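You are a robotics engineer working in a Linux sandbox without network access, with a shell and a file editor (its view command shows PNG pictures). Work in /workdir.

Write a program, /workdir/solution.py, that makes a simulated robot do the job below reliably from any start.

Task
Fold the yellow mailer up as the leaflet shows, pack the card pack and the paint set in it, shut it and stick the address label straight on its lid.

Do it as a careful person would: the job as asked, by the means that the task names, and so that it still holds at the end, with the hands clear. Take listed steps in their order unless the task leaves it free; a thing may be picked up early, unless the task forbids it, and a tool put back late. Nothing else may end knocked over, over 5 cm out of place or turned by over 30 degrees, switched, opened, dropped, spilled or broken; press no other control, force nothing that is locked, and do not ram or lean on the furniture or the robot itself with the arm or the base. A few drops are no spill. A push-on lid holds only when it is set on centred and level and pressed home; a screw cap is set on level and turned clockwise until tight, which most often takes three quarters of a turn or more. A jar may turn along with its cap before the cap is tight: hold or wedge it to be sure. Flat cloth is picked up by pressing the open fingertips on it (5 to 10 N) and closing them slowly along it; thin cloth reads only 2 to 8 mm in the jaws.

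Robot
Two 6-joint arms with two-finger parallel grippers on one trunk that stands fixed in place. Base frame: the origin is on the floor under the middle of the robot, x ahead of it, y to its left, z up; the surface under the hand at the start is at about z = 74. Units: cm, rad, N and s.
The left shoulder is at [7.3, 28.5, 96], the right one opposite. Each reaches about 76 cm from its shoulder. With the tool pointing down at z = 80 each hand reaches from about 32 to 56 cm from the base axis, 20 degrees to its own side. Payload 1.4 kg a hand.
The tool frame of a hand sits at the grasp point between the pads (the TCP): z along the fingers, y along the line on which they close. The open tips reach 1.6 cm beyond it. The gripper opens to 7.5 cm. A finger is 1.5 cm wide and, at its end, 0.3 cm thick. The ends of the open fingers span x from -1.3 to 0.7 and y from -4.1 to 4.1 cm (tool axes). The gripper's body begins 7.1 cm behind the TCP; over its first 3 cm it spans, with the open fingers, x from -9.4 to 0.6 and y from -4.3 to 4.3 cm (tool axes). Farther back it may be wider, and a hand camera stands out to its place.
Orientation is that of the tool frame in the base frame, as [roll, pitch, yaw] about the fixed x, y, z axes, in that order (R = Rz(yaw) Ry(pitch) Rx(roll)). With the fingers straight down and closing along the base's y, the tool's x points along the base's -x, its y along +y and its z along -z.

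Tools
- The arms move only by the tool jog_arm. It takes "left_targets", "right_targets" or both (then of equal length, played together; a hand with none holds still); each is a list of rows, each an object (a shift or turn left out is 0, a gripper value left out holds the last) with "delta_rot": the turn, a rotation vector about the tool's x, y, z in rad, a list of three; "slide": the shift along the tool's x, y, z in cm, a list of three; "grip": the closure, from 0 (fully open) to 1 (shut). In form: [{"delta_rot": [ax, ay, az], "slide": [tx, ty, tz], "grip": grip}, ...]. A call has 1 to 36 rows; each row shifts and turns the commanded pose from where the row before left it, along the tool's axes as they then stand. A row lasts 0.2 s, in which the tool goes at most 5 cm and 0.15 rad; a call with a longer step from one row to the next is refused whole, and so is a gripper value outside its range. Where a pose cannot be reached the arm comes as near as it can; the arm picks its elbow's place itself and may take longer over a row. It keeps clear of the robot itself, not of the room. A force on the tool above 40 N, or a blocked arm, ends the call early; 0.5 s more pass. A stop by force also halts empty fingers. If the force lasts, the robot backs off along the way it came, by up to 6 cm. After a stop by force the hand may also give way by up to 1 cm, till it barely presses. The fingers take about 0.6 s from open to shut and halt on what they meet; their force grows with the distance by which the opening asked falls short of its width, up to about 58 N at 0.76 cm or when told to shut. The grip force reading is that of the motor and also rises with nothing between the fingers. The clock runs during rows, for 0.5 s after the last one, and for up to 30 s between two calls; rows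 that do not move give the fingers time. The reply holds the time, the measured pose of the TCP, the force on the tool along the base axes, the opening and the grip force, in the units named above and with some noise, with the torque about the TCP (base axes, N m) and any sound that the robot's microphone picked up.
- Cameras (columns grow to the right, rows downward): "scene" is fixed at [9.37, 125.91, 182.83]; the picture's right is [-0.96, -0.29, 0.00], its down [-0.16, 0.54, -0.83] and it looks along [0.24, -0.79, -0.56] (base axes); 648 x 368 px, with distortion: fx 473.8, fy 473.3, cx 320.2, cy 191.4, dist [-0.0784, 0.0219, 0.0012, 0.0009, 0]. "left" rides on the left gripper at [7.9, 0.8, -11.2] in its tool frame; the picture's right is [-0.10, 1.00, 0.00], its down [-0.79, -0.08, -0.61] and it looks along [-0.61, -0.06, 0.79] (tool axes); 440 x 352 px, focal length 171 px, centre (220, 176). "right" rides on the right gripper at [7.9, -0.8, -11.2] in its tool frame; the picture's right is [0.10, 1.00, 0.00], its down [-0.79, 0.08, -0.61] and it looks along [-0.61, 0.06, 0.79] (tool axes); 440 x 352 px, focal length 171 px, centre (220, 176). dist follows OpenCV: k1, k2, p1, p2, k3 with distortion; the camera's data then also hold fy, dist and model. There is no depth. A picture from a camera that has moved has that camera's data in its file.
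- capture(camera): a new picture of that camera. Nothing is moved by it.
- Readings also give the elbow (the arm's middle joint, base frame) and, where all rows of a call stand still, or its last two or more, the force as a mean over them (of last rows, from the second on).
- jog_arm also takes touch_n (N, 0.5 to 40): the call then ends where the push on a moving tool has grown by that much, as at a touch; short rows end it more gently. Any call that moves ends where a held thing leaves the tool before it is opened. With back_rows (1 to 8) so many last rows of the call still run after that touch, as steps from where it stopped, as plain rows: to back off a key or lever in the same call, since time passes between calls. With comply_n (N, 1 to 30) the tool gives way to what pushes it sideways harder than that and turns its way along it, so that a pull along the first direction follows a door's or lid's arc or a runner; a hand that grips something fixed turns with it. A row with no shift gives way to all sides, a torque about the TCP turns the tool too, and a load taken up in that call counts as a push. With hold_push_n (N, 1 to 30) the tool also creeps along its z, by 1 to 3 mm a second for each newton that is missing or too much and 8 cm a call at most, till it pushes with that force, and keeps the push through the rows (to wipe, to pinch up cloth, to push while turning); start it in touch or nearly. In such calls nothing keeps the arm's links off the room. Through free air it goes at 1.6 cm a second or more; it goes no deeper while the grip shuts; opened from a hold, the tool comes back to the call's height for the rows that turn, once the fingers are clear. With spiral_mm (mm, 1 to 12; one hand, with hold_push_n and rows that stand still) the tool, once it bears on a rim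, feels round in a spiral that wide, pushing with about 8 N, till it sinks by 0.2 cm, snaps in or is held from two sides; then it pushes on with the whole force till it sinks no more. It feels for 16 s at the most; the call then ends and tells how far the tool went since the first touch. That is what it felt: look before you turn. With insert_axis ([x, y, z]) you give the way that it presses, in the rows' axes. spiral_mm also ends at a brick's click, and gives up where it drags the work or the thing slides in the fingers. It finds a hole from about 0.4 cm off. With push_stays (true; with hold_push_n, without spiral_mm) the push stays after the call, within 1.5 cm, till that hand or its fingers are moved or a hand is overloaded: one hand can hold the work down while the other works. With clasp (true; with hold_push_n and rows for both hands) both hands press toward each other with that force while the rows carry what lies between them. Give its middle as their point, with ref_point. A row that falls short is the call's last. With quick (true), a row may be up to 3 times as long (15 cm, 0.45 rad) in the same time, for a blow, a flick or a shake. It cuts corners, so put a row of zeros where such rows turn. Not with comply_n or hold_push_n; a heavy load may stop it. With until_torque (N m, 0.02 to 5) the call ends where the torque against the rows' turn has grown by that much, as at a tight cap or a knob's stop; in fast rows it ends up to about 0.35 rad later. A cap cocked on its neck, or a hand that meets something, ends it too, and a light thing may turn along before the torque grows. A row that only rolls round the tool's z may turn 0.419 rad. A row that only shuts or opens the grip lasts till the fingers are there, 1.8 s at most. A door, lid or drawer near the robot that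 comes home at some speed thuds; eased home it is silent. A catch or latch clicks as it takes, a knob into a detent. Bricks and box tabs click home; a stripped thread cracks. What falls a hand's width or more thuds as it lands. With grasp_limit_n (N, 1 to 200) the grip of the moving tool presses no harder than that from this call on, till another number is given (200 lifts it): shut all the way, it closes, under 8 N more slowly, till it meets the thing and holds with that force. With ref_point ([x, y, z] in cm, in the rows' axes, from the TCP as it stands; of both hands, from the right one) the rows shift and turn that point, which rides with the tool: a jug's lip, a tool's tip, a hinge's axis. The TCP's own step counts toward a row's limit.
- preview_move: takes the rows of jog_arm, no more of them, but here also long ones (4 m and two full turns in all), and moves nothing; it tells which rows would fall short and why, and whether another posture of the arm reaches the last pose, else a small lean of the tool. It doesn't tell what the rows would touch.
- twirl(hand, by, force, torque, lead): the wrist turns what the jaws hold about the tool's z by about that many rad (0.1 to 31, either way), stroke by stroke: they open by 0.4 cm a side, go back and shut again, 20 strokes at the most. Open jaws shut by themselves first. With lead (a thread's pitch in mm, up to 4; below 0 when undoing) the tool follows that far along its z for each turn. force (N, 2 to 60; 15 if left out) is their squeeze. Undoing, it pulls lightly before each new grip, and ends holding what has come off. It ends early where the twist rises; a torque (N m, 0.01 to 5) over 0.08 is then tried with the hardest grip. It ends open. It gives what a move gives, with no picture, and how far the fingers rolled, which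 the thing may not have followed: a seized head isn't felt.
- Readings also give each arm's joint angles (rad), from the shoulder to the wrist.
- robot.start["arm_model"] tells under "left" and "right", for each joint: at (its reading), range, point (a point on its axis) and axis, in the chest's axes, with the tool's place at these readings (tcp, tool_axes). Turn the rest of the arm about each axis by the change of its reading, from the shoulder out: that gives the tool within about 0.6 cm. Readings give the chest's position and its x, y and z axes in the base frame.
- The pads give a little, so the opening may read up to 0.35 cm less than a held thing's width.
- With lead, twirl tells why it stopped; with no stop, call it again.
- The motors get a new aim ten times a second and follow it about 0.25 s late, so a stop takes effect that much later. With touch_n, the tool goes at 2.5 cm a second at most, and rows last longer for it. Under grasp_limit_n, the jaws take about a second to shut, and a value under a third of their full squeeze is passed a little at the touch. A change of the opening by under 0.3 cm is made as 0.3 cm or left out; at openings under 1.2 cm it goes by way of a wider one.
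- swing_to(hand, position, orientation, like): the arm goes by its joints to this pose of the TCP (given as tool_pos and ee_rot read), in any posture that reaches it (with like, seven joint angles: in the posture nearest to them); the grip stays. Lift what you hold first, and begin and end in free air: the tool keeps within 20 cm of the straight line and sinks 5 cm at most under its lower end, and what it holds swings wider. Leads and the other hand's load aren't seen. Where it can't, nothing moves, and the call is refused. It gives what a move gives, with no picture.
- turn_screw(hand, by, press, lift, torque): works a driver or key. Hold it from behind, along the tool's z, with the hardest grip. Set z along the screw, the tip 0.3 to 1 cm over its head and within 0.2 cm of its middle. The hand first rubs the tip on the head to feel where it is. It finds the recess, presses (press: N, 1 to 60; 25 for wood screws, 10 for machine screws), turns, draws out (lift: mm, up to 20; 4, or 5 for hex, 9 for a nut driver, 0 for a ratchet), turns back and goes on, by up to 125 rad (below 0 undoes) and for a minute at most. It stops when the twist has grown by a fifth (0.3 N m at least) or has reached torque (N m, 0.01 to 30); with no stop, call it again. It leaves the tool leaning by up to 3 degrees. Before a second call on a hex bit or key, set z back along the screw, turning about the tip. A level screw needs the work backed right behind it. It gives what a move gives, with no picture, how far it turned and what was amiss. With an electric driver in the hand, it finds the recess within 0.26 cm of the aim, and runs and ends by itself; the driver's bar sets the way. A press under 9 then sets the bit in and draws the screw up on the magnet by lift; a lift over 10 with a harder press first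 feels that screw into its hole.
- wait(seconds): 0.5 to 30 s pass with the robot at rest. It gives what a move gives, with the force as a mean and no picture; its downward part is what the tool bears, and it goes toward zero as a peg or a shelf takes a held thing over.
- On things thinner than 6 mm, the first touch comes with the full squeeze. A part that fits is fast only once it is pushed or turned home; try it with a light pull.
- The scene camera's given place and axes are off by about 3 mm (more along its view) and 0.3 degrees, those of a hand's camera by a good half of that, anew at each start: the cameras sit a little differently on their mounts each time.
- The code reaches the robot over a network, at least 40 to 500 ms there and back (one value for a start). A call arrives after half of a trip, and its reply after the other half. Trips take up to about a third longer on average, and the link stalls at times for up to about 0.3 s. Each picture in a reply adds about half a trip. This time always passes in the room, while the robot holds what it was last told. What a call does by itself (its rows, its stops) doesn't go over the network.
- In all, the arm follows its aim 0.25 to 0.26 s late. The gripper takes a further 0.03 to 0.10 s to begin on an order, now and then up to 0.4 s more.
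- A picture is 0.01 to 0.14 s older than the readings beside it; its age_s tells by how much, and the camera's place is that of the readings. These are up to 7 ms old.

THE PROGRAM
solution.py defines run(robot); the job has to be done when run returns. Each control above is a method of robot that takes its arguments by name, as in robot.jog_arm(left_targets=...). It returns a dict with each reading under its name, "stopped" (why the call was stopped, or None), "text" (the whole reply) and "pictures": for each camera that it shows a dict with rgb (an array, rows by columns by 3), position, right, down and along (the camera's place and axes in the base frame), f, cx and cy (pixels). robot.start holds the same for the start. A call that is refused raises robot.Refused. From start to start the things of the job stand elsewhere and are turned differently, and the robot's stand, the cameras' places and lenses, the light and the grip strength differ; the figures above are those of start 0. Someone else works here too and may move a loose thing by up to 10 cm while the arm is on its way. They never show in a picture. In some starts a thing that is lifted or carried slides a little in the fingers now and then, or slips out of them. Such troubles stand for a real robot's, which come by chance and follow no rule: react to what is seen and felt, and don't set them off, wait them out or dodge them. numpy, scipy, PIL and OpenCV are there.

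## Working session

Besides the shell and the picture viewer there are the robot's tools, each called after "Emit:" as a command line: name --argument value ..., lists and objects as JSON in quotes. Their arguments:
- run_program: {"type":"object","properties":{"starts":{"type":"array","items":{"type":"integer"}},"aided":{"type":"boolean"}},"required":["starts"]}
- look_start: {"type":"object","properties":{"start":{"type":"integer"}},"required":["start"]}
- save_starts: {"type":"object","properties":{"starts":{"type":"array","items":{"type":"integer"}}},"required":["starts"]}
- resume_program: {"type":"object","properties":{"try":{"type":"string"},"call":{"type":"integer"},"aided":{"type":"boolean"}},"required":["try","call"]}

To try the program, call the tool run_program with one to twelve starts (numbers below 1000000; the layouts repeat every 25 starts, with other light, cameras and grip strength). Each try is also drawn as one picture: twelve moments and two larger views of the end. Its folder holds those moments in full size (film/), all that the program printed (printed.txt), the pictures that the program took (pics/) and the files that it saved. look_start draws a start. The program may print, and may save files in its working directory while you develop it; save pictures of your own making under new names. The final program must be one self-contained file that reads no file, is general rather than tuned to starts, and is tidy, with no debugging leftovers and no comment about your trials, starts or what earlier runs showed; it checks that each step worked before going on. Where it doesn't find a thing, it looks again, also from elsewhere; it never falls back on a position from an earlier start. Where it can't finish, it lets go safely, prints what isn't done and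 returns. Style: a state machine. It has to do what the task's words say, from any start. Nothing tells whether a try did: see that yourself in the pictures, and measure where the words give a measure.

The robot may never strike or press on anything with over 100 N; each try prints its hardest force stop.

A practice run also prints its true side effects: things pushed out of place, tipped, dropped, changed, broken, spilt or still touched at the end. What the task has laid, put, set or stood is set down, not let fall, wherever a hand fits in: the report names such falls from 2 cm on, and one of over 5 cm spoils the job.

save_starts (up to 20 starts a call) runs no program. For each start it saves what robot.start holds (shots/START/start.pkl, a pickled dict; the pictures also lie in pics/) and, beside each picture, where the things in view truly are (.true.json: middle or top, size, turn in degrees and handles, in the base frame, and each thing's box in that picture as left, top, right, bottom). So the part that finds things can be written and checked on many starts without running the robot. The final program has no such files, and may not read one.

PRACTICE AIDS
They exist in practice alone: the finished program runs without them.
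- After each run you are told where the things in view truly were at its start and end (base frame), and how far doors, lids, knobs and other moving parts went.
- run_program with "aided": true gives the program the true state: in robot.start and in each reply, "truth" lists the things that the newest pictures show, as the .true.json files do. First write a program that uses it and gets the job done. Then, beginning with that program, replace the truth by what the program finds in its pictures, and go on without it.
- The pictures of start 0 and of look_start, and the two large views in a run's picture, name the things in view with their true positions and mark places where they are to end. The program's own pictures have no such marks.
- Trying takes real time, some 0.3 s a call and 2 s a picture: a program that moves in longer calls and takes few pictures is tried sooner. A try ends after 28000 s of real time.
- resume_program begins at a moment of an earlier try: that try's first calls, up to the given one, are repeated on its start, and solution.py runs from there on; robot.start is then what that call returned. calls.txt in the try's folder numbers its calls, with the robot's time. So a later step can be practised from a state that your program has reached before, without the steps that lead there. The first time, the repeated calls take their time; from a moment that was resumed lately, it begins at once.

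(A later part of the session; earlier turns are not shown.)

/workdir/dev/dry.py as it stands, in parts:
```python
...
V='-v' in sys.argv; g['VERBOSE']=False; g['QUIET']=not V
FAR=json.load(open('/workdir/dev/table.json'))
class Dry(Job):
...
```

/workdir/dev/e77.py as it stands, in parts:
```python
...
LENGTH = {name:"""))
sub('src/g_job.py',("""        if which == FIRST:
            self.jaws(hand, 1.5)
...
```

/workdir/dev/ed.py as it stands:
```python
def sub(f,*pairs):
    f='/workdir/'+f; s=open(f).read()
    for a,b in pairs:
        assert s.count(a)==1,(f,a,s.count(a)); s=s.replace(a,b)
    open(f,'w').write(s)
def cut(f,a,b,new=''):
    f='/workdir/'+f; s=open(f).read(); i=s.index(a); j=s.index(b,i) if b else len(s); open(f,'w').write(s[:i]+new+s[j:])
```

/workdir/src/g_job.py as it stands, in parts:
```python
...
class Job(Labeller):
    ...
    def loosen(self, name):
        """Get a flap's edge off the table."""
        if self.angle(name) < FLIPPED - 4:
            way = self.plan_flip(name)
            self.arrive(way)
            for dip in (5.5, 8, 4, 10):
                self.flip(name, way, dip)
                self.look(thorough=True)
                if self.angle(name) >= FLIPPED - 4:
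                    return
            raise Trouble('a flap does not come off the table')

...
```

```bash
cd /workdir; sed -n 1,153p src/e_pack.py
```

```text
# ---------------------------------------------------------------- packing and shutting

BERTHS = {'card pack': 3.0, 'paint set': -3.5}
SHOVE = 2.0    # how far the box slides away while its tuck flap is creased


class Packer(Folder):
    """Lays the goods in the box and shuts its lid."""

    def berth(self, name):
        return self.mailer.place @ pose(turn(Z, 90), (BERTHS[name], 0.9, CARD))

    def plan_pack(self, name):
        """A grip across an item. The hand has to slant to fit in front of the upright lid.

        Near the robot it picks with less slant and the item pivots as it lands; far off it leans outward."""
        ways, width = [], SIZES[name][1]

        def across(slant, lean):
            R = turn(X, lean) @ aim(vec(sind(slant), 0, -cosd(slant)), -X)
            return tip_at(R, (-0.2, 0, 0.25 + 0.7 * sind(slant) + 2.2 * abs(sind(lean))))

        for slant, lean, end in product((34, 29, 39, 20, 10, 2, -6), (0, 6, -6, 12, -12), (0, 180)):
            grip, hold = pose(turn(Z, end)) @ across(slant, lean), across(max(slant, 29), lean)
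            here, there = self.things[name] @ grip, self.berth(name) @ hold
            keys = [(shifted(back_off(here, 4), 2 * Z), OPEN), (here, OPEN), (shifted(there, 9 * Z), width), (there, width)]
            ways += [Way(hand, [key + (self.mailer,) for key in keys], (grip, hold), abs(slant - 34) / 20 + abs(lean) / 9)
                     for hand in self.hands.values()]
        return self.choose(ways, ['table', 'board', *GOODS], 'take the ' + name)

    def approach(self, name, way):
        """Bring a hand to a thing and find that thing again from there."""
        self.arrive(way)
        M, certain = self.notice(name, self.things[name])
        if not certain or distance(M, self.things[name])[0] > 2:
            self.astray.add(name)
            raise Trouble('the %s is not where it was' % name)
        self.note(name, M)

    def take_up(self, name, hand, grip, balls):
        """Note that a hand carries a thing; `balls` cover it in its own frame."""
        self.carried[hand] = name, grip, self.things.pop(name) @ grip
        self.obstacles.pop(name, None)
        hand.cargo = np.c_[apply(inv(grip), balls), np.full(len(balls), 2)]

    def hand_over(self, hand, M=None):
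        """Note that a hand carries nothing any more, and what it had lies below it."""
        name, grip, _ = self.carried.pop(hand)
        hand.cargo, M = np.zeros((0, 4)), hand.pose @ inv(grip) if M is None else M
        self.things[name] = flat_pose(*M[:2, 3], yaw_of(M), self.levels(name, M[:3, 3])[0])

    def pick(self, name, way):
        hand, (grip, _), width = way.hand, way.settings, SIZES[name][1]
        self.approach(name, way)
        M = self.things[name] @ grip
        self.move(hand, shifted(M, 2.5 * Z))
        self.settle(hand)
        self.move(hand, M, speed=0.8)
        self.jaws(hand, 0, grasp_limit_n=30)
        self.clench(hand)
        self.expect(abs(hand.opening - width) < 0.6, 'the %s is not between the fingers' % name)
        self.take_up(name, hand, grip, list(product((-3, 0, 3), (-width / 4, width / 4), [0.9])))
        self.move(hand, shifted(M, 3.5 * Z))

    def set_down(self, hand, M, hold):
        self.move(hand, shifted(M, 2.5 * Z), speed=1.2)
        self.settle(hand, 0.2)
        self.move(hand, shifted(M, -0.2 * Z), pressing(M, 0, -4 * Z), speed=0.7)
        width = hand.opening
        self.hand_over(hand, M @ inv(hold))
        self.jaws(hand, width + 0.9)
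        self.move(hand, Target(M, width + 0.9), back_off(M, 2.5), shifted(back_off(M, 7), 4 * Z))

    def stow(self, name, hand, hold):
        """Set the item in the jaws down in its berth; `hold` is the tool's pose in the item's frame."""
        ahead = self.mailer.place[:3, 1]
        self.travel(hand, shifted(self.berth(name) @ hold, 9 * Z - 4 * ahead))
        self.look()
        M = self.berth(name) @ hold
        above = shifted(M, 8 * Z - 0.8 * ahead)
        (self.move if distance(above, hand.pose)[0] < 5 else self.travel)(hand, above)
        self.set_down(hand, M, hold)

    def plan_tuck(self):
        """Nothing holds the box, so the jaws must close nearly in line with the flap."""
        stories = [[{'lid': -6, 'tuck': angle}] for angle in (94, 86, 78)]
        return self.plan_pinch('tuck', self.hands.values(), (0, 2.5, -2.5), stories, slants=(0, 15, -15), bends=(10, 18))

    def crease_tuck(self, way):
        """Lead the tuck flap forward, then open the jaws and take it on with the upper fingertip."""
        hand = way.hand
        self.pinch('tuck', way)
        self.lead(hand, way.settings[-1], press=5)
        M, flap, begin = hand.target.pose, self.mailer.flap('tuck'), self.mailer.angles['tuck']
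        spot, upper = apply(inv(flap) @ M, TIP * Z) - CARD / 2 * Z, -np.sign(M[:3, 1] @ flap[:3, 2])
        hand.busy = None

        def at(angle, share, force):
            state = self.mailer.but({'tuck': angle})
            touch = apply(state.flap('tuck'), spot)
            R = turn(self.mailer.place[:3, 0], -25 * share) @ M[:3, :3]
            opening = 1 + 2.6 * share
            push = force * unit(apply(state.flap('lid'), (spot[0], 0, 0)) - touch)
            return pressing(tip_at(R, touch, upper * opening / 2), opening, push, upper * opening / 2)

        self.move(hand, *(at(begin + (125 - begin) * t, t, 7) for t in np.linspace(0, 1, 9)), loose=True)
        self.move(hand, at(95, 1, 4), at(65, 1, 0), at(50, 1, 0), back_off(at(50, 1, 0).pose, 5), loose=True)
        self.mailer = self.mailer.but({'lid': 2, 'tuck': 56, 'place': self.mailer.place @ pose(None, SHOVE * Y)})

    def corner(self, facing, lid, tuck, pitch, slack):
        """Jaws round the lid's edge: one fingertip on the tuck flap, the other `slack` cm off the lid."""
        mailer = self.mailer.but({'lid': lid, 'tuck': tuck})
        R = mailer.place[:3, :3] @ turn(X, pitch) @ aim(-Z, facing * X)
        touch, crease = apply(mailer.flap('tuck'), (0, 3.8, -CARD / 2)), mailer.flap('tuck')[:3, 3]
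        across, normal = -facing * R[:, 1], -mailer.flap('lid')[:3, 2]
        opening = max(across @ (crease - touch), normal @ (crease - touch) / (normal @ across)) + CARD / 2 + slack
        return tip_at(R, touch, facing * opening / 2), opening, mailer

    def over_lid(self, facing, lid, force):
        """Open jaws, the hinder fingertip pressing on the lid."""
        R = self.mailer.place[:3, :3] @ aim(-Z, facing * X)
        touch = apply(self.mailer.flap('lid', lid), (0, 7.4, -CARD / 2))
        return pressing(tip_at(R, touch, -facing * 3), 6, -force * Z, -facing * 3)

    def shut_path(self, stance, step):
        """How the lid is brought down until the tuck flap is behind the front wall, unless it is there."""
        (facing, pitch), lid, tuck = stance, self.mailer.angles['lid'], self.mailer.angles['tuck']
        if lid > 66:
            M = self.over_lid(facing, lid - 8, 0).pose
            return [(shifted(M, 4 * Z), 6, self.mailer), (M, 6, self.mailer)]
        stages = np.array([(lid, tuck - 15, pitch, 2.2), (lid + 2, max(tuck, 90), pitch, 1.8),
                           (max(lid + 2, 10), 122, pitch - 6, 1.2), (max(lid + 2, 26), 138, pitch - 10, 0.2),
                           (max(lid + 2, 50), 138, 32, 0), (72, 136, 50, 0)])
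        keys = [self.corner(facing, *stage) for stage in graded(stages, step)]
        return [(back_off(keys[0][0], 3), keys[0][1], self.mailer)] + keys

    def plan_shut(self):
        ways = [Way(hand, self.shut_path(stance, 1), stance, stance[1] / 20)
                for hand in self.hands.values() for stance in product((1, -1), (15, 22, 29, 36))]
        return self.choose(ways, ['lid', 'tuck', 'front'], 'shut the lid')

    def shut(self, way):
        """Bring the lid down with the tuck flap held in, let the flap spring out in the box and press the lid home."""
        hand, press = way.hand, partial(self.over_lid, way.settings[0])
        self.arrive(way)
        self.follow(hand, self.shut_path(way.settings, 0.25))
        self.move(hand, press(76, 4), speed=0.5, spin=0.06, loose=True)
        self.move(hand, press(82, 5), press(90, 8), press(90, 15), speed=0.7)
        self.wait(1)
        self.move(hand, press(90, 0), shifted(press(90, 0).pose, 8 * Z))
        self.mailer = self.mailer.but({'lid': 90, 'tuck': 90})
```

```bash
cd /workdir; ls runs/081_start145/pics | grep png | awk -F_ '$1>520 && $1<660' | tr '\n' ' '; python3 - <<'EOF'
import glob,cv2,numpy as np
fs=[f for f in sorted(glob.glob('/workdir/runs/081_start145/pics/*_right.png')) if 545<int(f.split('/')[-1][:3])<640][:15]
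ims=[]
for p in fs:
    im=cv2.resize(cv2.imread(p),(300,240)); cv2.putText(im,p.split('/')[-1][:-4],(3,18),0,0.6,(0,0,255),2); ims.append(im)
while len(ims)%5: ims.append(ims[0]*0)
cv2.imwrite('/workdir/v/a.png',np.vstack([np.hstack(ims[i:i+5]) for i in range(0,len(ims),5)]))
EOF
```

```text
539_left.png 540_right.png 543_right.png 545_left.png 546_right.png 556_left.png 557_right.png 566_left.png 567_right.png 569_right.png 571_left.png 572_right.png 580_left.png 581_right.png 583_left.png 584_right.png 595_left.png 596_right.png 604_left.png 605_right.png 607_right.png 610_left.png 611_right.png 615_left.png 616_right.png 624_left.png 625_right.png 627_left.png 628_right.png 632_left.png 633_right.png 640_left.png 641_right.png 644_left.png 647_left.png 648_right.png 659_left.png 
```

View /workdir/v/a.png

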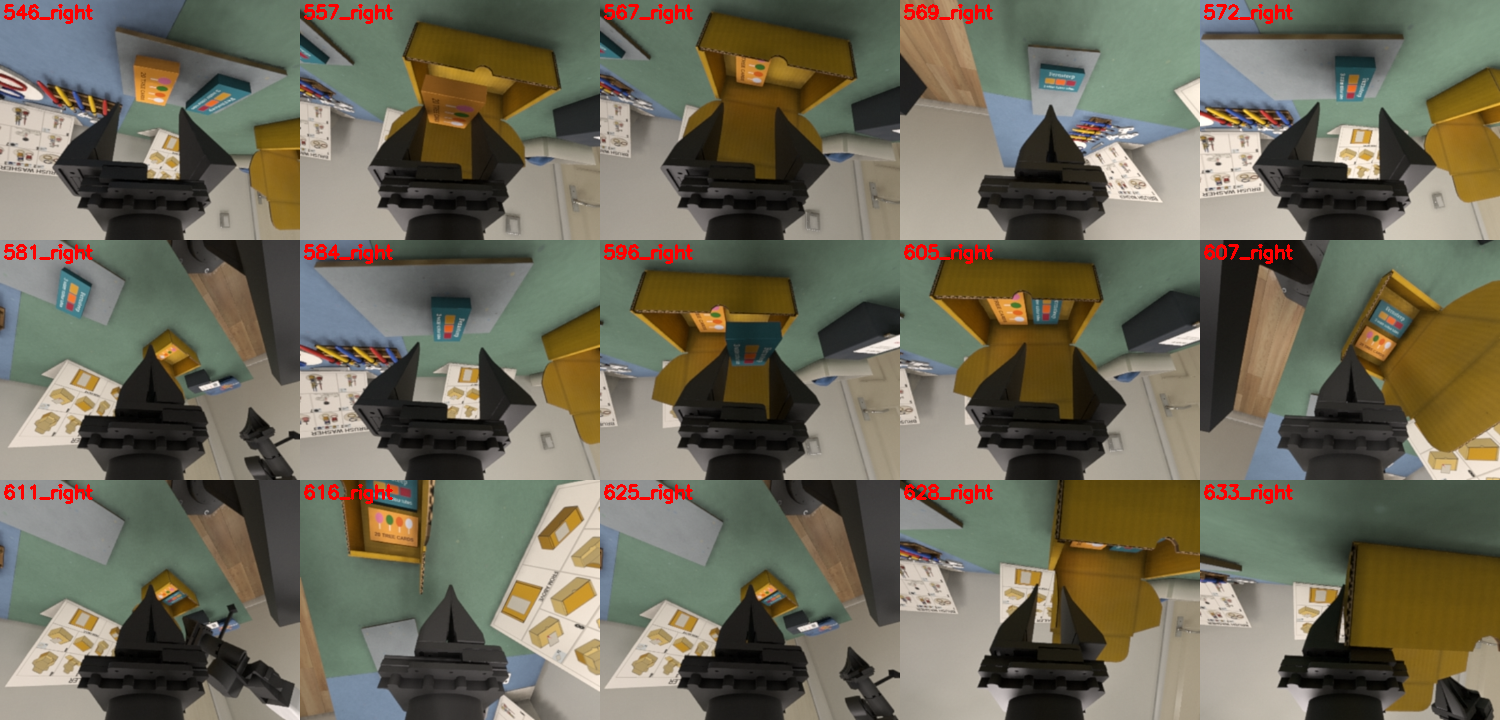

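```bash
cd /workdir; python3 - <<'EOF'
import sys; sys.path.insert(0,'/workdir/dev')
from ed import sub
sub('src/g_job.py',('for dip in (5.5, 8, 4, 10):','for dip in (5.5, 8, 4, 4.7):'))
EOF
sed -n 1,32p src/a_geo.py; grep -n -i -E "start [0-9]|trial|run [0-9]|debug|todo|earlier|tried|tuned" src/*.py | cut -c1-160; grep -n "print(" src/*.py | cut -c1-140
```

```text
"""Folds the yellow mailer, packs the card pack and the paint set in it, shuts it and labels it.

The job is the state machine in PHASES, at the end of this file. The arms are first calibrated on the flat mailer.
From then on a model of the mailer is fitted to the hands' pictures before and after each step, and each move is
planned against that model. Lengths are in cm and forces in N; flap angles are in degrees, joint angles in rad.
"""
from collections import Counter, namedtuple
from contextlib import suppress
from copy import deepcopy
from functools import cached_property, partial
from itertools import product

import cv2
import numpy as np
from scipy.ndimage import grey_erosion, map_coordinates
from scipy.optimize import least_squares
from scipy.spatial.distance import cdist
from scipy.spatial.transform import Rotation

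# ---------------------------------------------------------------- geometry

X, Y, Z = np.eye(3)
TABLE = 74.0


def vec(*values):
    return np.array(values, float)


def unit(v):
    return np.asarray(v, float) / np.linalg.norm(v)

src/c_watch.py:201:        odds, untried = 0.01 + round_about(expected, 6) + 0.1 * company, IN_REACH
src/c_watch.py:210:            guess = cells[cv2.GaussianBlur((odds + 0.1 * round_about(M, 4)) * untried, (0, 0), 3).argmax()]
src/c_watch.py:211:            untried = untried * (1 - 0.6 * round_about(pose(None, guess), 7))
src/c_see.py:172:def footprint(view, outlines):
src/c_see.py:197:        shown = footprint(view, faces) & (plane > nearness)
src/c_see.py:199:        tone[shown] = np.where(footprint(view, faces[:1])[shown], 0.72 + view.camera[:3, :3] @ normal @ (-0.1, 0, 0.26), 0.
src/g_job.py:433:            print('Could not %s: %s.' % (state, error))
src/g_job.py:447:        print('Not done: %s.' % ', '.join(order[order.index(stuck):]))
src/g_job.py:449:        print('The mailer is folded, packed, shut and labelled.')
```

```bash
cd /workdir; grep -n "def plan_roll" -B2 -A 200 src/d_fold.py | cut -d- -f2- | cut -c1-130 | sed -n 1,95p
```

```text
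        return tip_at(R, apply(self.mailer.place, (side * (9.45 - opening / 2), y, z)))

474:    def plan_roll(self, hand, side):
        ways = []
        for stance in product((20, 28, 35, 42), (50, 42, 35)):
            keys = self.cup_path(side, stance, 1)
            keys.append((self.over_wall(side, 2.5, 3.4, 1.7), 2.5, keys[-1][2]))
            ways.append(Way(hand, keys, stance, abs(stance[0] - 35) / 50 + (50 - stance[1]) / 15))
        return self.choose(ways, ['table', *product(SIDE_PARTS, [side])], 'roll a side wall')

    def follow(self, hand, keys):
        """Take the fingertips along a path against the card's spring, pushing harder where they lag."""
        self.move(hand, *(Target(*key[:2]) for key in keys[:2]), grasp_limit_n=200)
        self.settle(hand, 0.2)
        force = np.zeros(3)
        for i in range(2, len(keys), 2):
            self.move(hand, *(pressing(M, opening, force) for M, opening, _ in keys[i:i + 2]), loose=True)
            lag = apply(hand.target.pose, TIP * Z) - hand.tip()
            self.expect(np.linalg.norm(lag) < 2.6, 'the card does not give way')
            force = np.clip(force + 2 * lag, (-3, -3, -7), (3, 3, 2))

    def roll(self, side, way):
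        """Stand the outer wall up, fold the inner wall down over the ears and squeeze it till the rim gives."""
        hand = way.hand
        self.arrive(way)
        self.follow(hand, self.cup_path(side, way.settings, 0.25))
        self.mailer = self.mailer.but(dict(zip(product(SIDE_PARTS, [side]), SPRUNG_BACK)))
        for _ in range(8):
            self.move(hand, *[pressing(self.over_wall(side, 1, 1.5, 1.8), 0, -5 * Z)] * 4, loose=True)
            if hand.opening < 1.05:
                return
        raise Trouble('the side wall does not close')

    def seat(self, hand, side):
        """Bend the rim with the heel of the hand, squeeze the tabs over their slots and press them in.

        A back wall that the other hand holds has to stand just short of the rim's end."""
        def press(opening, most):
            self.jaws(hand, opening)
            for _ in range(8):
                if -hand.target.push[2] < most - 2 and self.clicks == clicks:
                    self.play({hand: [bearing(M, opening, min(8 - hand.target.push[2], most))]})
            self.wait(0.5)

        clicks = self.clicks
        self.move(hand, Target(hand.pose, hand.opening), Target(hand.pose, 1.7), loose=True)
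        for most, y, aside, back in SEATINGS:
            if 'back' not in self.locked:
                self.lead(self.other(hand), [{'back': back}], press=9)
            M = shifted(self.over_wall(side, 1, y), aside * side * self.mailer.place[:3, 0])
            self.move(hand, Target(shifted(M, 1.4 * Z), 3.4), bearing(M, 3.4, 2), speed=0.6, loose=True)
            press(3.4, most)
            M = shifted(M, (0.3 - aside) * side * self.mailer.place[:3, 0])
            self.move(hand, bearing(M, 3.4, 1), loose=True)
            for opening in (1.02, 0, 1.6):
                if self.clicks == clicks:
                    press(opening, most)
                    self.expect(hand.opening > 0.5, 'the side wall is not between the fingers')
            self.move(hand, Target(M, 1.6), loose=True)
            if self.clicks > clicks:
                return
        raise Trouble('the tabs do not click')
```

```bash
cd /workdir; dev/mk final; diff <(cat dev/src_bak14/[a-g]_*.py) solution.py; rm -rf dev/src_bak15; cp -r src dev/src_bak15; md5sum solution.py
```

```text
2326c2326
<             for dip in (5.5, 8, 4, 10):
---
>             for dip in (5.5, 8, 4, 4.7):
116bda63aa3b6a76d3815e22ec4582bb  solution.py
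```

Emit:
run_program --starts '[156,157,158,159,160,161,162,163,164,165,166,167]'

```text
start 156: the program ran to its end; ended at 1130 s after 654 calls; force stops 0; side effects: none; picture: runs/082_start156/film.png
truly, at the start (base frame, cm): yellow mailer middle [39.2, -15.2, 74.2], turned -58.0 degrees; card pack middle [56.7, -36.1, 76.1], turned 108.0 degrees; yellow mailer inside top [39.5, -15.0, 74.3], turned -58.0 degrees; paint set middle [46.9, -38.5, 76.1], turned 101.0 degrees; address label middle [40.2, 25.4, 81.5], turned -115.0 degrees; yellow mailer left inner wall middle [29.1, 1.1, 74.2], turned to -0.0 degrees (shut 90.0, open 0.0); yellow mailer left wall top middle [30.9, -1.7, 74.2], turned to -0.0 degrees (shut 90.0, open 0.0); yellow mailer left outer wall middle [32.7, -4.6, 74.2], turned to -0.0 degrees (shut 90.0, open 0.0); yellow mailer front wall middle [31.6, -19.9, 74.1], turned to 0.0 degrees (shut 90.0, open 0.0); yellow mailer right front ear middle [37.8, -29.7, 74.1], turned to -0.0 degrees (shut 90.0, open 0.0); yellow mailer left back ear middle [40.6, -0.6, 74.2], turned to 0.0 degrees (shut 90.0, open 0.0); yellow mailer left front ear middle [25.6, -9.9, 74.1], turned to -0.0 degrees (shut 90.0, open 0.0); yellow mailer right outer wall middle [45.7, -25.7, 74.2], turned to 0.0 degrees (shut 90.0, open 0.0); yellow mailer right wall top middle [47.5, -28.6, 74.2], turned to -0.0 degrees (shut 90.0, open 0.0); label feeder middle [43.7, 23.8, 77.7], turned -115.0 degrees; yellow mailer left lid wing middle [48.9, 3.1, 74.2], turned to -0.0 degrees (shut 90.0, open 0.0)
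truly, at the end (base frame, cm): address label middle [43.5, -6.7, 80.2], turned -87.0 degrees; label feeder middle [43.7, 23.8, 77.7], turned -115.0 degrees; yellow mailer right wall top middle [44.4, -16.0, 80.3], turned to 78.8 degrees (shut 90.0, open 0.0); yellow mailer right outer wall middle [44.4, -16.3, 77.2], turned to 89.7 degrees (shut 90.0, open 0.0); folded painting t-shirt middle [42.0, 46.5, 77.1], turned -89.0 degrees; yellow mailer right inner wall middle [44.4, -15.6, 77.4], turned to 100.4 degrees (shut 90.0, open 0.0); folded painting t-shirt middle [43.0, 46.9, 75.0], turned -91.0 degrees; small goods board middle [50.9, -37.5, 74.5], turned 107.0 degrees; yellow mailer front wall middle [38.0, -7.2, 77.2], turned to 89.3 degrees (shut 90.0, open 0.0); yellow mailer lid middle [44.0, -7.0, 80.0], turned to 91.2 degrees (shut 90.0, open 0.0); yellow mailer left wall top middle [43.6, 2.0, 80.2], turned to 92.1 degrees (shut 90.0, open 0.0); yellow mailer back wall middle [49.8, -6.7, 77.2], turned to 91.1 degrees (shut 90.0, open 0.0); yellow mailer left outer wall middle [43.6, 2.4, 77.2], turned to 89.6 degrees (shut 90.0, open 0.0); yellow mailer left inner wall middle [43.6, 1.6, 77.2], turned to 87.2 degrees (shut 90.0, open 0.0); blue ringed brush middle [62.0, -51.2, 76.1], turned -90.0 degrees; red ringed brush middle [62.0, -54.4, 76.1], turned -90.0 degrees
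truly, parts that move: yellow mailer left inner wall turns from 90 (shut) to 0 (open) degrees: -0 at the start, -6 to 141 on the way, 87.2 at the end; yellow mailer left wall top turns from 90 (shut) to 0 (open) degrees: -0 at the start, -2.2 to 94.1 on the way, 92.1 at the end; yellow mailer left outer wall turns from 90 (shut) to 0 (open) degrees: -0 at the start, -0.2 to 102.9 on the way, 89.6 at the end; yellow mailer front wall turns from 90 (shut) to 0 (open) degrees: 0 at the start, 0 to 142.9 on the way, 89.3 at the end; yellow mailer right front ear turns from 90 (shut) to 0 (open) degrees: -0 at the start, -17.6 to 165.3 on the way, 89.5 at the end; yellow mailer left back ear turns from 90 (shut) to 0 (open) degrees: 0 at the start, 0 to 164.7 on the way, 89.5 at the end; yellow mailer left front ear turns from 90 (shut) to 0 (open) degrees: -0 at the start, -17.6 to 157.8 on the way, 89.5 at the end; yellow mailer right outer wall turns from 90 (shut) to 0 (open) degrees: 0 at the start, -1.5 to 90.6 on the way, 89.7 at the end
The mailer is folded, packed, shut and labelled.

start 157: the program ran to its end; ended at 1193 s after 689 calls; force stops 0; side effects: none; picture: runs/082_start157/film.png
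truly, at the start (base frame, cm): yellow mailer middle [40.0, -17.0, 74.1], turned -70.0 degrees; card pack middle [38.1, -46.6, 76.0], turned -113.0 degrees; yellow mailer inside top [40.3, -16.8, 74.3], turned -70.0 degrees; paint set middle [47.0, -51.1, 76.0], turned -120.0 degrees; address label middle [51.3, 18.0, 81.5], turned -102.0 degrees; yellow mailer left inner wall middle [33.6, 1.0, 74.1], turned to 0.0 degrees (shut 90.0, open 0.0); yellow mailer left wall top middle [34.7, -2.1, 74.1], turned to 0.0 degrees (shut 90.0, open 0.0); yellow mailer left front ear middle [27.8, -9.0, 74.1], turned to -0.0 degrees (shut 90.0, open 0.0); yellow mailer left outer wall middle [35.8, -5.3, 74.1], turned to -0.0 degrees (shut 90.0, open 0.0); yellow mailer left back ear middle [44.4, -3.1, 74.1], turned to 0.0 degrees (shut 90.0, open 0.0); yellow mailer front wall middle [31.6, -20.0, 74.1], turned to 0.0 degrees (shut 90.0, open 0.0); yellow mailer back wall middle [48.4, -14.0, 74.1], turned to -0.0 degrees (shut 90.0, open 0.0); yellow mailer left lid wing middle [53.3, -1.1, 74.1], turned to 0.0 degrees (shut 90.0, open 0.0); label feeder middle [55.1, 17.2, 77.7], turned -102.0 degrees; yellow mailer lid middle [56.7, -11.0, 74.1], turned to -0.0 degrees (shut 90.0, open 0.0); yellow mailer right front ear middle [35.5, -30.9, 74.1], turned to -0.0 degrees (shut 90.0, open 0.0)
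truly, at the end (base frame, cm): address label middle [43.4, -4.7, 80.2], turned -87.0 degrees; yellow mailer right wall top middle [43.0, -14.2, 80.3], turned to 87.5 degrees (shut 90.0, open 0.0); folded painting t-shirt middle [47.0, 41.5, 77.1], turned -89.0 degrees; yellow mailer right outer wall middle [43.1, -14.6, 77.2], turned to 89.6 degrees (shut 90.0, open 0.0); yellow mailer right inner wall middle [43.0, -13.9, 77.3], turned to 91.8 degrees (shut 90.0, open 0.0); folded painting t-shirt middle [48.0, 41.9, 75.0], turned -91.0 degrees; small goods board middle [42.5, -48.9, 74.5], turned -117.0 degrees; label feeder middle [55.1, 17.2, 77.7], turned -103.0 degrees; yellow mailer left wall top middle [42.4, 3.8, 80.2], turned to 92.0 degrees (shut 90.0, open 0.0); yellow mailer front wall middle [36.8, -5.5, 77.2], turned to 89.4 degrees (shut 90.0, open 0.0); yellow mailer lid middle [42.7, -5.2, 80.0], turned to 91.0 degrees (shut 90.0, open 0.0); yellow mailer left outer wall middle [42.3, 4.1, 77.2], turned to 89.6 degrees (shut 90.0, open 0.0); yellow mailer left inner wall middle [42.4, 3.4, 77.2], turned to 87.3 degrees (shut 90.0, open 0.0); yellow mailer left lid wing middle [42.4, 3.0, 77.8], turned to 89.9 degrees (shut 90.0, open 0.0)
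truly, parts that move: yellow mailer left inner wall turns from 90 (shut) to 0 (open) degrees: 0 at the start, 0 to 136.3 on the way, 87.3 at the end; yellow mailer left wall top turns from 90 (shut) to 0 (open) degrees: 0 at the start, -2 to 94 on the way, 92 at the end; yellow mailer left front ear turns from 90 (shut) to 0 (open) degrees: -0 at the start, -21.2 to 162.6 on the way, 89.5 at the end; yellow mailer left outer wall turns from 90 (shut) to 0 (open) degrees: -0 at the start, -0.3 to 97.7 on the way, 89.6 at the end; yellow mailer left back ear turns from 90 (shut) to 0 (open) degrees: 0 at the start, 0 to 160.5 on the way, 89.5 at the end; yellow mailer front wall turns from 90 (shut) to 0 (open) degrees: 0 at the start, 0 to 144.2 on the way, 89.4 at the end; yellow mailer back wall turns from 90 (shut) to 0 (open) degrees: -0 at the start, -0.2 to 92.4 on the way, 91 at the end; yellow mailer left lid wing turns from 90 (shut) to 0 (open) degrees: 0 at the start, -1.4 to 163.7 on the way, 89.9 at the end
The mailer is folded, packed, shut and labelled.

start 158: the program ran to its end; ended at 1307 s after 644 calls; force stops 0; side effects: none; picture: runs/082_start158/film.png
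truly, at the start (base frame, cm): yellow mailer middle [39.2, 3.2, 74.1], turned -128.0 degrees; card pack middle [31.6, -29.0, 76.0], turned -87.0 degrees; yellow mailer inside top [39.5, 3.0, 74.3], turned -128.0 degrees; paint set middle [41.6, -29.1, 76.0], turned -94.0 degrees; address label middle [33.5, 35.7, 81.5], turned -79.0 degrees; yellow mailer left front ear middle [39.3, 17.8, 74.1], turned to -0.0 degrees (shut 90.0, open 0.0); yellow mailer front wall middle [32.1, 8.7, 74.1], turned to 0.0 degrees (shut 90.0, open 0.0); yellow mailer left outer wall middle [46.8, 13.0, 74.1], turned to -0.0 degrees (shut 90.0, open 0.0); yellow mailer left wall top middle [48.9, 15.7, 74.1], turned to 0.0 degrees (shut 90.0, open 0.0); label feeder middle [37.2, 36.4, 77.7], turned -79.0 degrees; yellow mailer left inner wall middle [50.9, 18.3, 74.1], turned to 0.0 degrees (shut 90.0, open 0.0); yellow mailer right inner wall middle [27.4, -11.9, 74.1], turned to 0.0 degrees (shut 90.0, open 0.0); yellow mailer right wall top middle [29.5, -9.2, 74.1], turned to 0.0 degrees (shut 90.0, open 0.0); yellow mailer right outer wall middle [31.6, -6.6, 74.1], turned to -0.0 degrees (shut 90.0, open 0.0); yellow mailer left back ear middle [53.3, 7.0, 74.1], turned to 0.0 degrees (shut 90.0, open 0.0); yellow mailer right back ear middle [39.0, -11.3, 74.1], turned to 0.0 degrees (shut 90.0, open 0.0)
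truly, at the end (base frame, cm): address label middle [43.7, -0.4, 80.2], turned -102.0 degrees; label feeder middle [37.2, 36.4, 77.7], turned -79.0 degrees; small goods board middle [36.6, -29.0, 74.5], turned -91.0 degrees; yellow mailer right wall top middle [41.2, -9.6, 80.3], turned to 89.1 degrees (shut 90.0, open 0.0); yellow mailer left wall top middle [45.2, 8.0, 80.3], turned to 80.0 degrees (shut 90.0, open 0.0); yellow mailer right outer wall middle [41.2, -10.0, 77.2], turned to 89.6 degrees (shut 90.0, open 0.0); yellow mailer right inner wall middle [41.3, -9.3, 77.3], turned to 90.2 degrees (shut 90.0, open 0.0); yellow mailer left outer wall middle [45.3, 8.3, 77.2], turned to 89.6 degrees (shut 90.0, open 0.0); yellow mailer left inner wall middle [45.1, 7.6, 77.4], turned to 99.3 degrees (shut 90.0, open 0.0); folded painting t-shirt middle [37.0, 56.5, 77.1], turned -89.0 degrees; blue ringed brush middle [57.0, -41.2, 76.1], turned -90.0 degrees; yellow mailer front wall middle [37.4, 0.5, 77.2], turned to 89.3 degrees (shut 90.0, open 0.0); folded painting t-shirt middle [38.0, 56.9, 75.0], turned -91.0 degrees; red ringed brush middle [57.0, -44.3, 76.1], turned -90.0 degrees; yellow mailer lid middle [43.3, -0.8, 80.0], turned to 91.1 degrees (shut 90.0, open 0.0); yellow ringed brush middle [57.0, -47.4, 76.1], turned -90.0 degrees
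truly, parts that move: yellow mailer left front ear turns from 90 (shut) to 0 (open) degrees: -0 at the start, -29.6 to 167.5 on the way, 89.5 at the end; yellow mailer front wall turns from 90 (shut) to 0 (open) degrees: 0 at the start, 0 to 147.6 on the way, 89.3 at the end; yellow mailer left outer wall turns from 90 (shut) to 0 (open) degrees: -0 at the start, -0.1 to 90.6 on the way, 89.6 at the end; yellow mailer left wall top turns from 90 (shut) to 0 (open) degrees: 0 at the start, -2.3 to 89.5 on the way, 80 at the end; yellow mailer left inner wall turns from 90 (shut) to 0 (open) degrees: 0 at the start, -0.1 to 140.7 on the way, 99.3 at the end; yellow mailer right inner wall turns from 90 (shut) to 0 (open) degrees: 0 at the start, -5.4 to 136.7 on the way, 90.2 at the end; yellow mailer right wall top turns from 90 (shut) to 0 (open) degrees: 0 at the start, -2.3 to 93.1 on the way, 89.1 at the end; yellow mailer right outer wall turns from 90 (shut) to 0 (open) degrees: -0 at the start, -0.1 to 102.1 on the way, 89.6 at the end
The mailer is folded, packed, shut and labelled.

start 159: the program ran to its end; ended at 1237 s after 746 calls; force stops 0; side effects: none; picture: runs/082_start159/film.png
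truly, at the start (base frame, cm): yellow mailer middle [40.5, -1.9, 74.1], turned -127.0 degrees; card pack middle [33.0, -32.0, 76.0], turned -96.0 degrees; yellow mailer inside top [40.8, -2.1, 74.3], turned -127.0 degrees; paint set middle [42.8, -33.8, 76.0], turned -103.0 degrees; address label middle [45.7, 30.0, 81.5], turned -73.0 degrees; yellow mailer front wall middle [33.4, 3.5, 74.1], turned to 0.0 degrees (shut 90.0, open 0.0); small goods board middle [37.9, -32.9, 74.5], turned -100.0 degrees; yellow mailer right inner wall middle [29.0, -17.1, 74.1], turned to 0.0 degrees (shut 90.0, open 0.0); yellow mailer right back ear middle [40.5, -16.5, 74.1], turned to 0.0 degrees (shut 90.0, open 0.0); yellow mailer right wall top middle [31.0, -14.5, 74.1], turned to 0.0 degrees (shut 90.0, open 0.0); yellow mailer left front ear middle [40.5, 12.7, 74.1], turned to -0.0 degrees (shut 90.0, open 0.0); yellow mailer right outer wall middle [33.0, -11.8, 74.1], turned to -0.0 degrees (shut 90.0, open 0.0); yellow mailer right lid wing middle [48.4, -21.0, 74.1], turned to 0.0 degrees (shut 90.0, open 0.0); yellow mailer right front ear middle [26.5, -5.8, 74.1], turned to -0.0 degrees (shut 90.0, open 0.0); yellow mailer left outer wall middle [48.0, 8.0, 74.1], turned to -0.0 degrees (shut 90.0, open 0.0); yellow mailer left wall top middle [50.1, 10.7, 74.1], turned to 0.0 degrees (shut 90.0, open 0.0)
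truly, at the end (base frame, cm): address label middle [43.8, 0.9, 80.2], turned -92.0 degrees; small goods board middle [37.9, -32.9, 74.5], turned -100.0 degrees; label feeder middle [49.4, 31.1, 77.7], turned -74.0 degrees; yellow mailer right wall top middle [43.2, -8.6, 80.3], turned to 81.3 degrees (shut 90.0, open 0.0); folded painting t-shirt middle [42.0, 51.5, 77.1], turned -89.0 degrees; yellow mailer left wall top middle [43.9, 9.4, 80.3], turned to 85.8 degrees (shut 90.0, open 0.0); yellow mailer right outer wall middle [43.2, -8.9, 77.2], turned to 89.6 degrees (shut 90.0, open 0.0); yellow mailer right inner wall middle [43.2, -8.2, 77.4], turned to 98.0 degrees (shut 90.0, open 0.0); yellow mailer left outer wall middle [43.9, 9.8, 77.2], turned to 89.6 degrees (shut 90.0, open 0.0); folded painting t-shirt middle [43.0, 51.9, 75.0], turned -91.0 degrees; yellow mailer left inner wall middle [43.8, 9.1, 77.3], turned to 93.5 degrees (shut 90.0, open 0.0); yellow mailer front wall middle [37.6, 0.6, 77.2], turned to 89.3 degrees (shut 90.0, open 0.0); yellow mailer lid middle [43.6, 0.4, 80.0], turned to 91.2 degrees (shut 90.0, open 0.0); blue ringed brush middle [62.0, -46.2, 76.1], turned -90.0 degrees; red ringed brush middle [62.0, -49.3, 76.1], turned -90.0 degrees; yellow ringed brush middle [62.0, -52.4, 76.1], turned -90.0 degrees
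truly, parts that move: yellow mailer front wall turns from 90 (shut) to 0 (open) degrees: 0 at the start, 0 to 147.5 on the way, 89.3 at the end; yellow mailer right inner wall turns from 90 (shut) to 0 (open) degrees: 0 at the start, 0 to 136.5 on the way, 98 at the end; yellow mailer right back ear turns from 90 (shut) to 0 (open) degrees: 0 at the start, 0 to 170.7 on the way, 89.5 at the end; yellow mailer right wall top turns from 90 (shut) to 0 (open) degrees: 0 at the start, -4 to 89.1 on the way, 81.3 at the end; yellow mailer left front ear turns from 90 (shut) to 0 (open) degrees: -0 at the start, -29.1 to 165.4 on the way, 89.5 at the end; yellow mailer right outer wall turns from 90 (shut) to 0 (open) degrees: -0 at the start, -0.9 to 90.6 on the way, 89.6 at the end; yellow mailer right lid wing turns from 90 (shut) to 0 (open) degrees: 0 at the start, -0.3 to 172 on the way, 89.4 at the end; yellow mailer right front ear turns from 90 (shut) to 0 (open) degrees: -0 at the start, -29.1 to 172 on the way, 89.5 at the end
Could not raise the back wall: stopped in row 15 (left hand): the arm was blocked; the commanded pose is now the measured one.
The mailer is folded, packed, shut and labelled.

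start 160: the program ran to its end; ended at 1142 s after 739 calls; force stops 0; side effects: none; picture: runs/082_start160/film.png
truly, at the start (base frame, cm): yellow mailer middle [41.2, -6.3, 74.1], turned -79.0 degrees; card pack middle [31.2, -38.0, 76.0], turned -168.0 degrees; yellow mailer inside top [41.6, -6.2, 74.3], turned -79.0 degrees; paint set middle [32.5, -47.9, 76.0], turned -175.0 degrees; address label middle [43.5, 23.0, 81.5], turned -94.0 degrees; small goods board middle [31.8, -42.9, 74.5], turned -172.0 degrees; folded painting t-shirt middle [42.0, 46.5, 77.1], turned -89.0 degrees; yellow mailer right inner wall middle [44.9, -25.0, 74.1], turned to 0.0 degrees (shut 90.0, open 0.0); yellow mailer right front ear middle [34.8, -19.4, 74.1], turned to -0.0 degrees (shut 90.0, open 0.0); yellow mailer right wall top middle [44.3, -21.8, 74.1], turned to 0.0 degrees (shut 90.0, open 0.0); yellow mailer right outer wall middle [43.6, -18.4, 74.1], turned to -0.0 degrees (shut 90.0, open 0.0); label feeder middle [47.3, 22.8, 77.7], turned -94.0 degrees; yellow mailer right back ear middle [52.1, -15.9, 74.1], turned to 0.0 degrees (shut 90.0, open 0.0); yellow mailer front wall middle [32.5, -8.0, 74.1], turned to 0.0 degrees (shut 90.0, open 0.0); yellow mailer left inner wall middle [37.5, 12.5, 74.1], turned to 0.0 degrees (shut 90.0, open 0.0); yellow mailer left wall top middle [38.2, 9.2, 74.1], turned to 0.0 degrees (shut 90.0, open 0.0)
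truly, at the end (base frame, cm): address label middle [43.8, -2.3, 80.2], turned -99.0 degrees; label feeder middle [47.3, 22.8, 77.7], turned -94.0 degrees; small goods board middle [31.8, -42.9, 74.5], turned -172.0 degrees; folded painting t-shirt middle [42.0, 46.5, 77.1], turned -89.0 degrees; yellow mailer right wall top middle [41.3, -11.6, 80.3], turned to 88.5 degrees (shut 90.0, open 0.0); yellow mailer right outer wall middle [41.3, -11.9, 77.2], turned to 89.5 degrees (shut 90.0, open 0.0); folded painting t-shirt middle [43.0, 46.9, 75.0], turned -91.0 degrees; yellow mailer right inner wall middle [41.4, -11.2, 77.3], turned to 90.9 degrees (shut 90.0, open 0.0); yellow mailer left wall top middle [44.7, 6.2, 80.3], turned to 89.9 degrees (shut 90.0, open 0.0); yellow mailer left outer wall middle [44.8, 6.5, 77.2], turned to 89.6 degrees (shut 90.0, open 0.0); yellow mailer left inner wall middle [44.6, 5.8, 77.3], turned to 89.4 degrees (shut 90.0, open 0.0); yellow mailer left lid wing middle [44.6, 5.3, 77.8], turned to 90.8 degrees (shut 90.0, open 0.0); yellow mailer lid middle [43.1, -2.7, 80.0], turned to 91.3 degrees (shut 90.0, open 0.0); yellow mailer front wall middle [37.2, -1.6, 77.2], turned to 89.4 degrees (shut 90.0, open 0.0); blue ringed brush middle [62.0, -51.2, 76.1], turned -90.0 degrees; red ringed brush middle [62.0, -54.4, 76.1], turned -90.0 degrees
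truly, parts that move: yellow mailer right inner wall turns from 90 (shut) to 0 (open) degrees: 0 at the start, -0.3 to 139.1 on the way, 90.9 at the end; yellow mailer right front ear turns from 90 (shut) to 0 (open) degrees: -0 at the start, -19.8 to 172 on the way, 89.5 at the end; yellow mailer right wall top turns from 90 (shut) to 0 (open) degrees: 0 at the start, -2.1 to 90.9 on the way, 88.5 at the end; yellow mailer right outer wall turns from 90 (shut) to 0 (open) degrees: -0 at the start, -0.2 to 90.6 on the way, 89.5 at the end; yellow mailer right back ear turns from 90 (shut) to 0 (open) degrees: 0 at the start, 0 to 169.5 on the way, 89.5 at the end; yellow mailer front wall turns from 90 (shut) to 0 (open) degrees: 0 at the start, 0 to 143.8 on the way, 89.4 at the end; yellow mailer left inner wall turns from 90 (shut) to 0 (open) degrees: 0 at the start, -7.1 to 138.9 on the way, 89.4 at the end; yellow mailer left wall top turns from 90 (shut) to 0 (open) degrees: 0 at the start, -2.1 to 92.4 on the way, 89.9 at the end
Could not pack the card pack: the card pack is not between the fingers.
Could not pack the card pack: the card pack is not where it was.
The mailer is folded, packed, shut and labelled.

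start 161: the program ran to its end; ended at 1248 s after 809 calls; force stops 1, the hardest at 40 N; side effects: none; picture: runs/082_start161/film.png
truly, at the start (base frame, cm): yellow mailer middle [46.0, -7.9, 74.1], turned -119.0 degrees; card pack middle [42.3, -38.6, 76.0], turned -99.0 degrees; yellow mailer inside top [46.3, -8.1, 74.3], turned -119.0 degrees; paint set middle [52.0, -40.8, 76.0], turned -106.0 degrees; address label middle [41.8, 24.9, 81.5], turned -78.0 degrees; yellow mailer front wall middle [38.2, -3.6, 74.1], turned to 0.0 degrees (shut 90.0, open 0.0); yellow mailer left front ear middle [43.9, 6.5, 74.1], turned to -0.0 degrees (shut 90.0, open 0.0); yellow mailer right front ear middle [32.7, -13.8, 74.1], turned to -0.0 degrees (shut 90.0, open 0.0); label feeder middle [45.6, 25.7, 77.7], turned -78.0 degrees; yellow mailer left outer wall middle [52.0, 3.0, 74.1], turned to -0.0 degrees (shut 90.0, open 0.0); yellow mailer left wall top middle [53.6, 6.0, 74.1], turned to 0.0 degrees (shut 90.0, open 0.0); yellow mailer right outer wall middle [40.0, -18.7, 74.1], turned to -0.0 degrees (shut 90.0, open 0.0); yellow mailer left inner wall middle [55.2, 8.9, 74.1], turned to 0.0 degrees (shut 90.0, open 0.0); yellow mailer right wall top middle [38.4, -21.7, 74.1], turned to 0.0 degrees (shut 90.0, open 0.0); small goods board middle [47.2, -39.7, 74.5], turned -103.0 degrees; yellow mailer right inner wall middle [36.8, -24.6, 74.1], turned to 0.0 degrees (shut 90.0, open 0.0)
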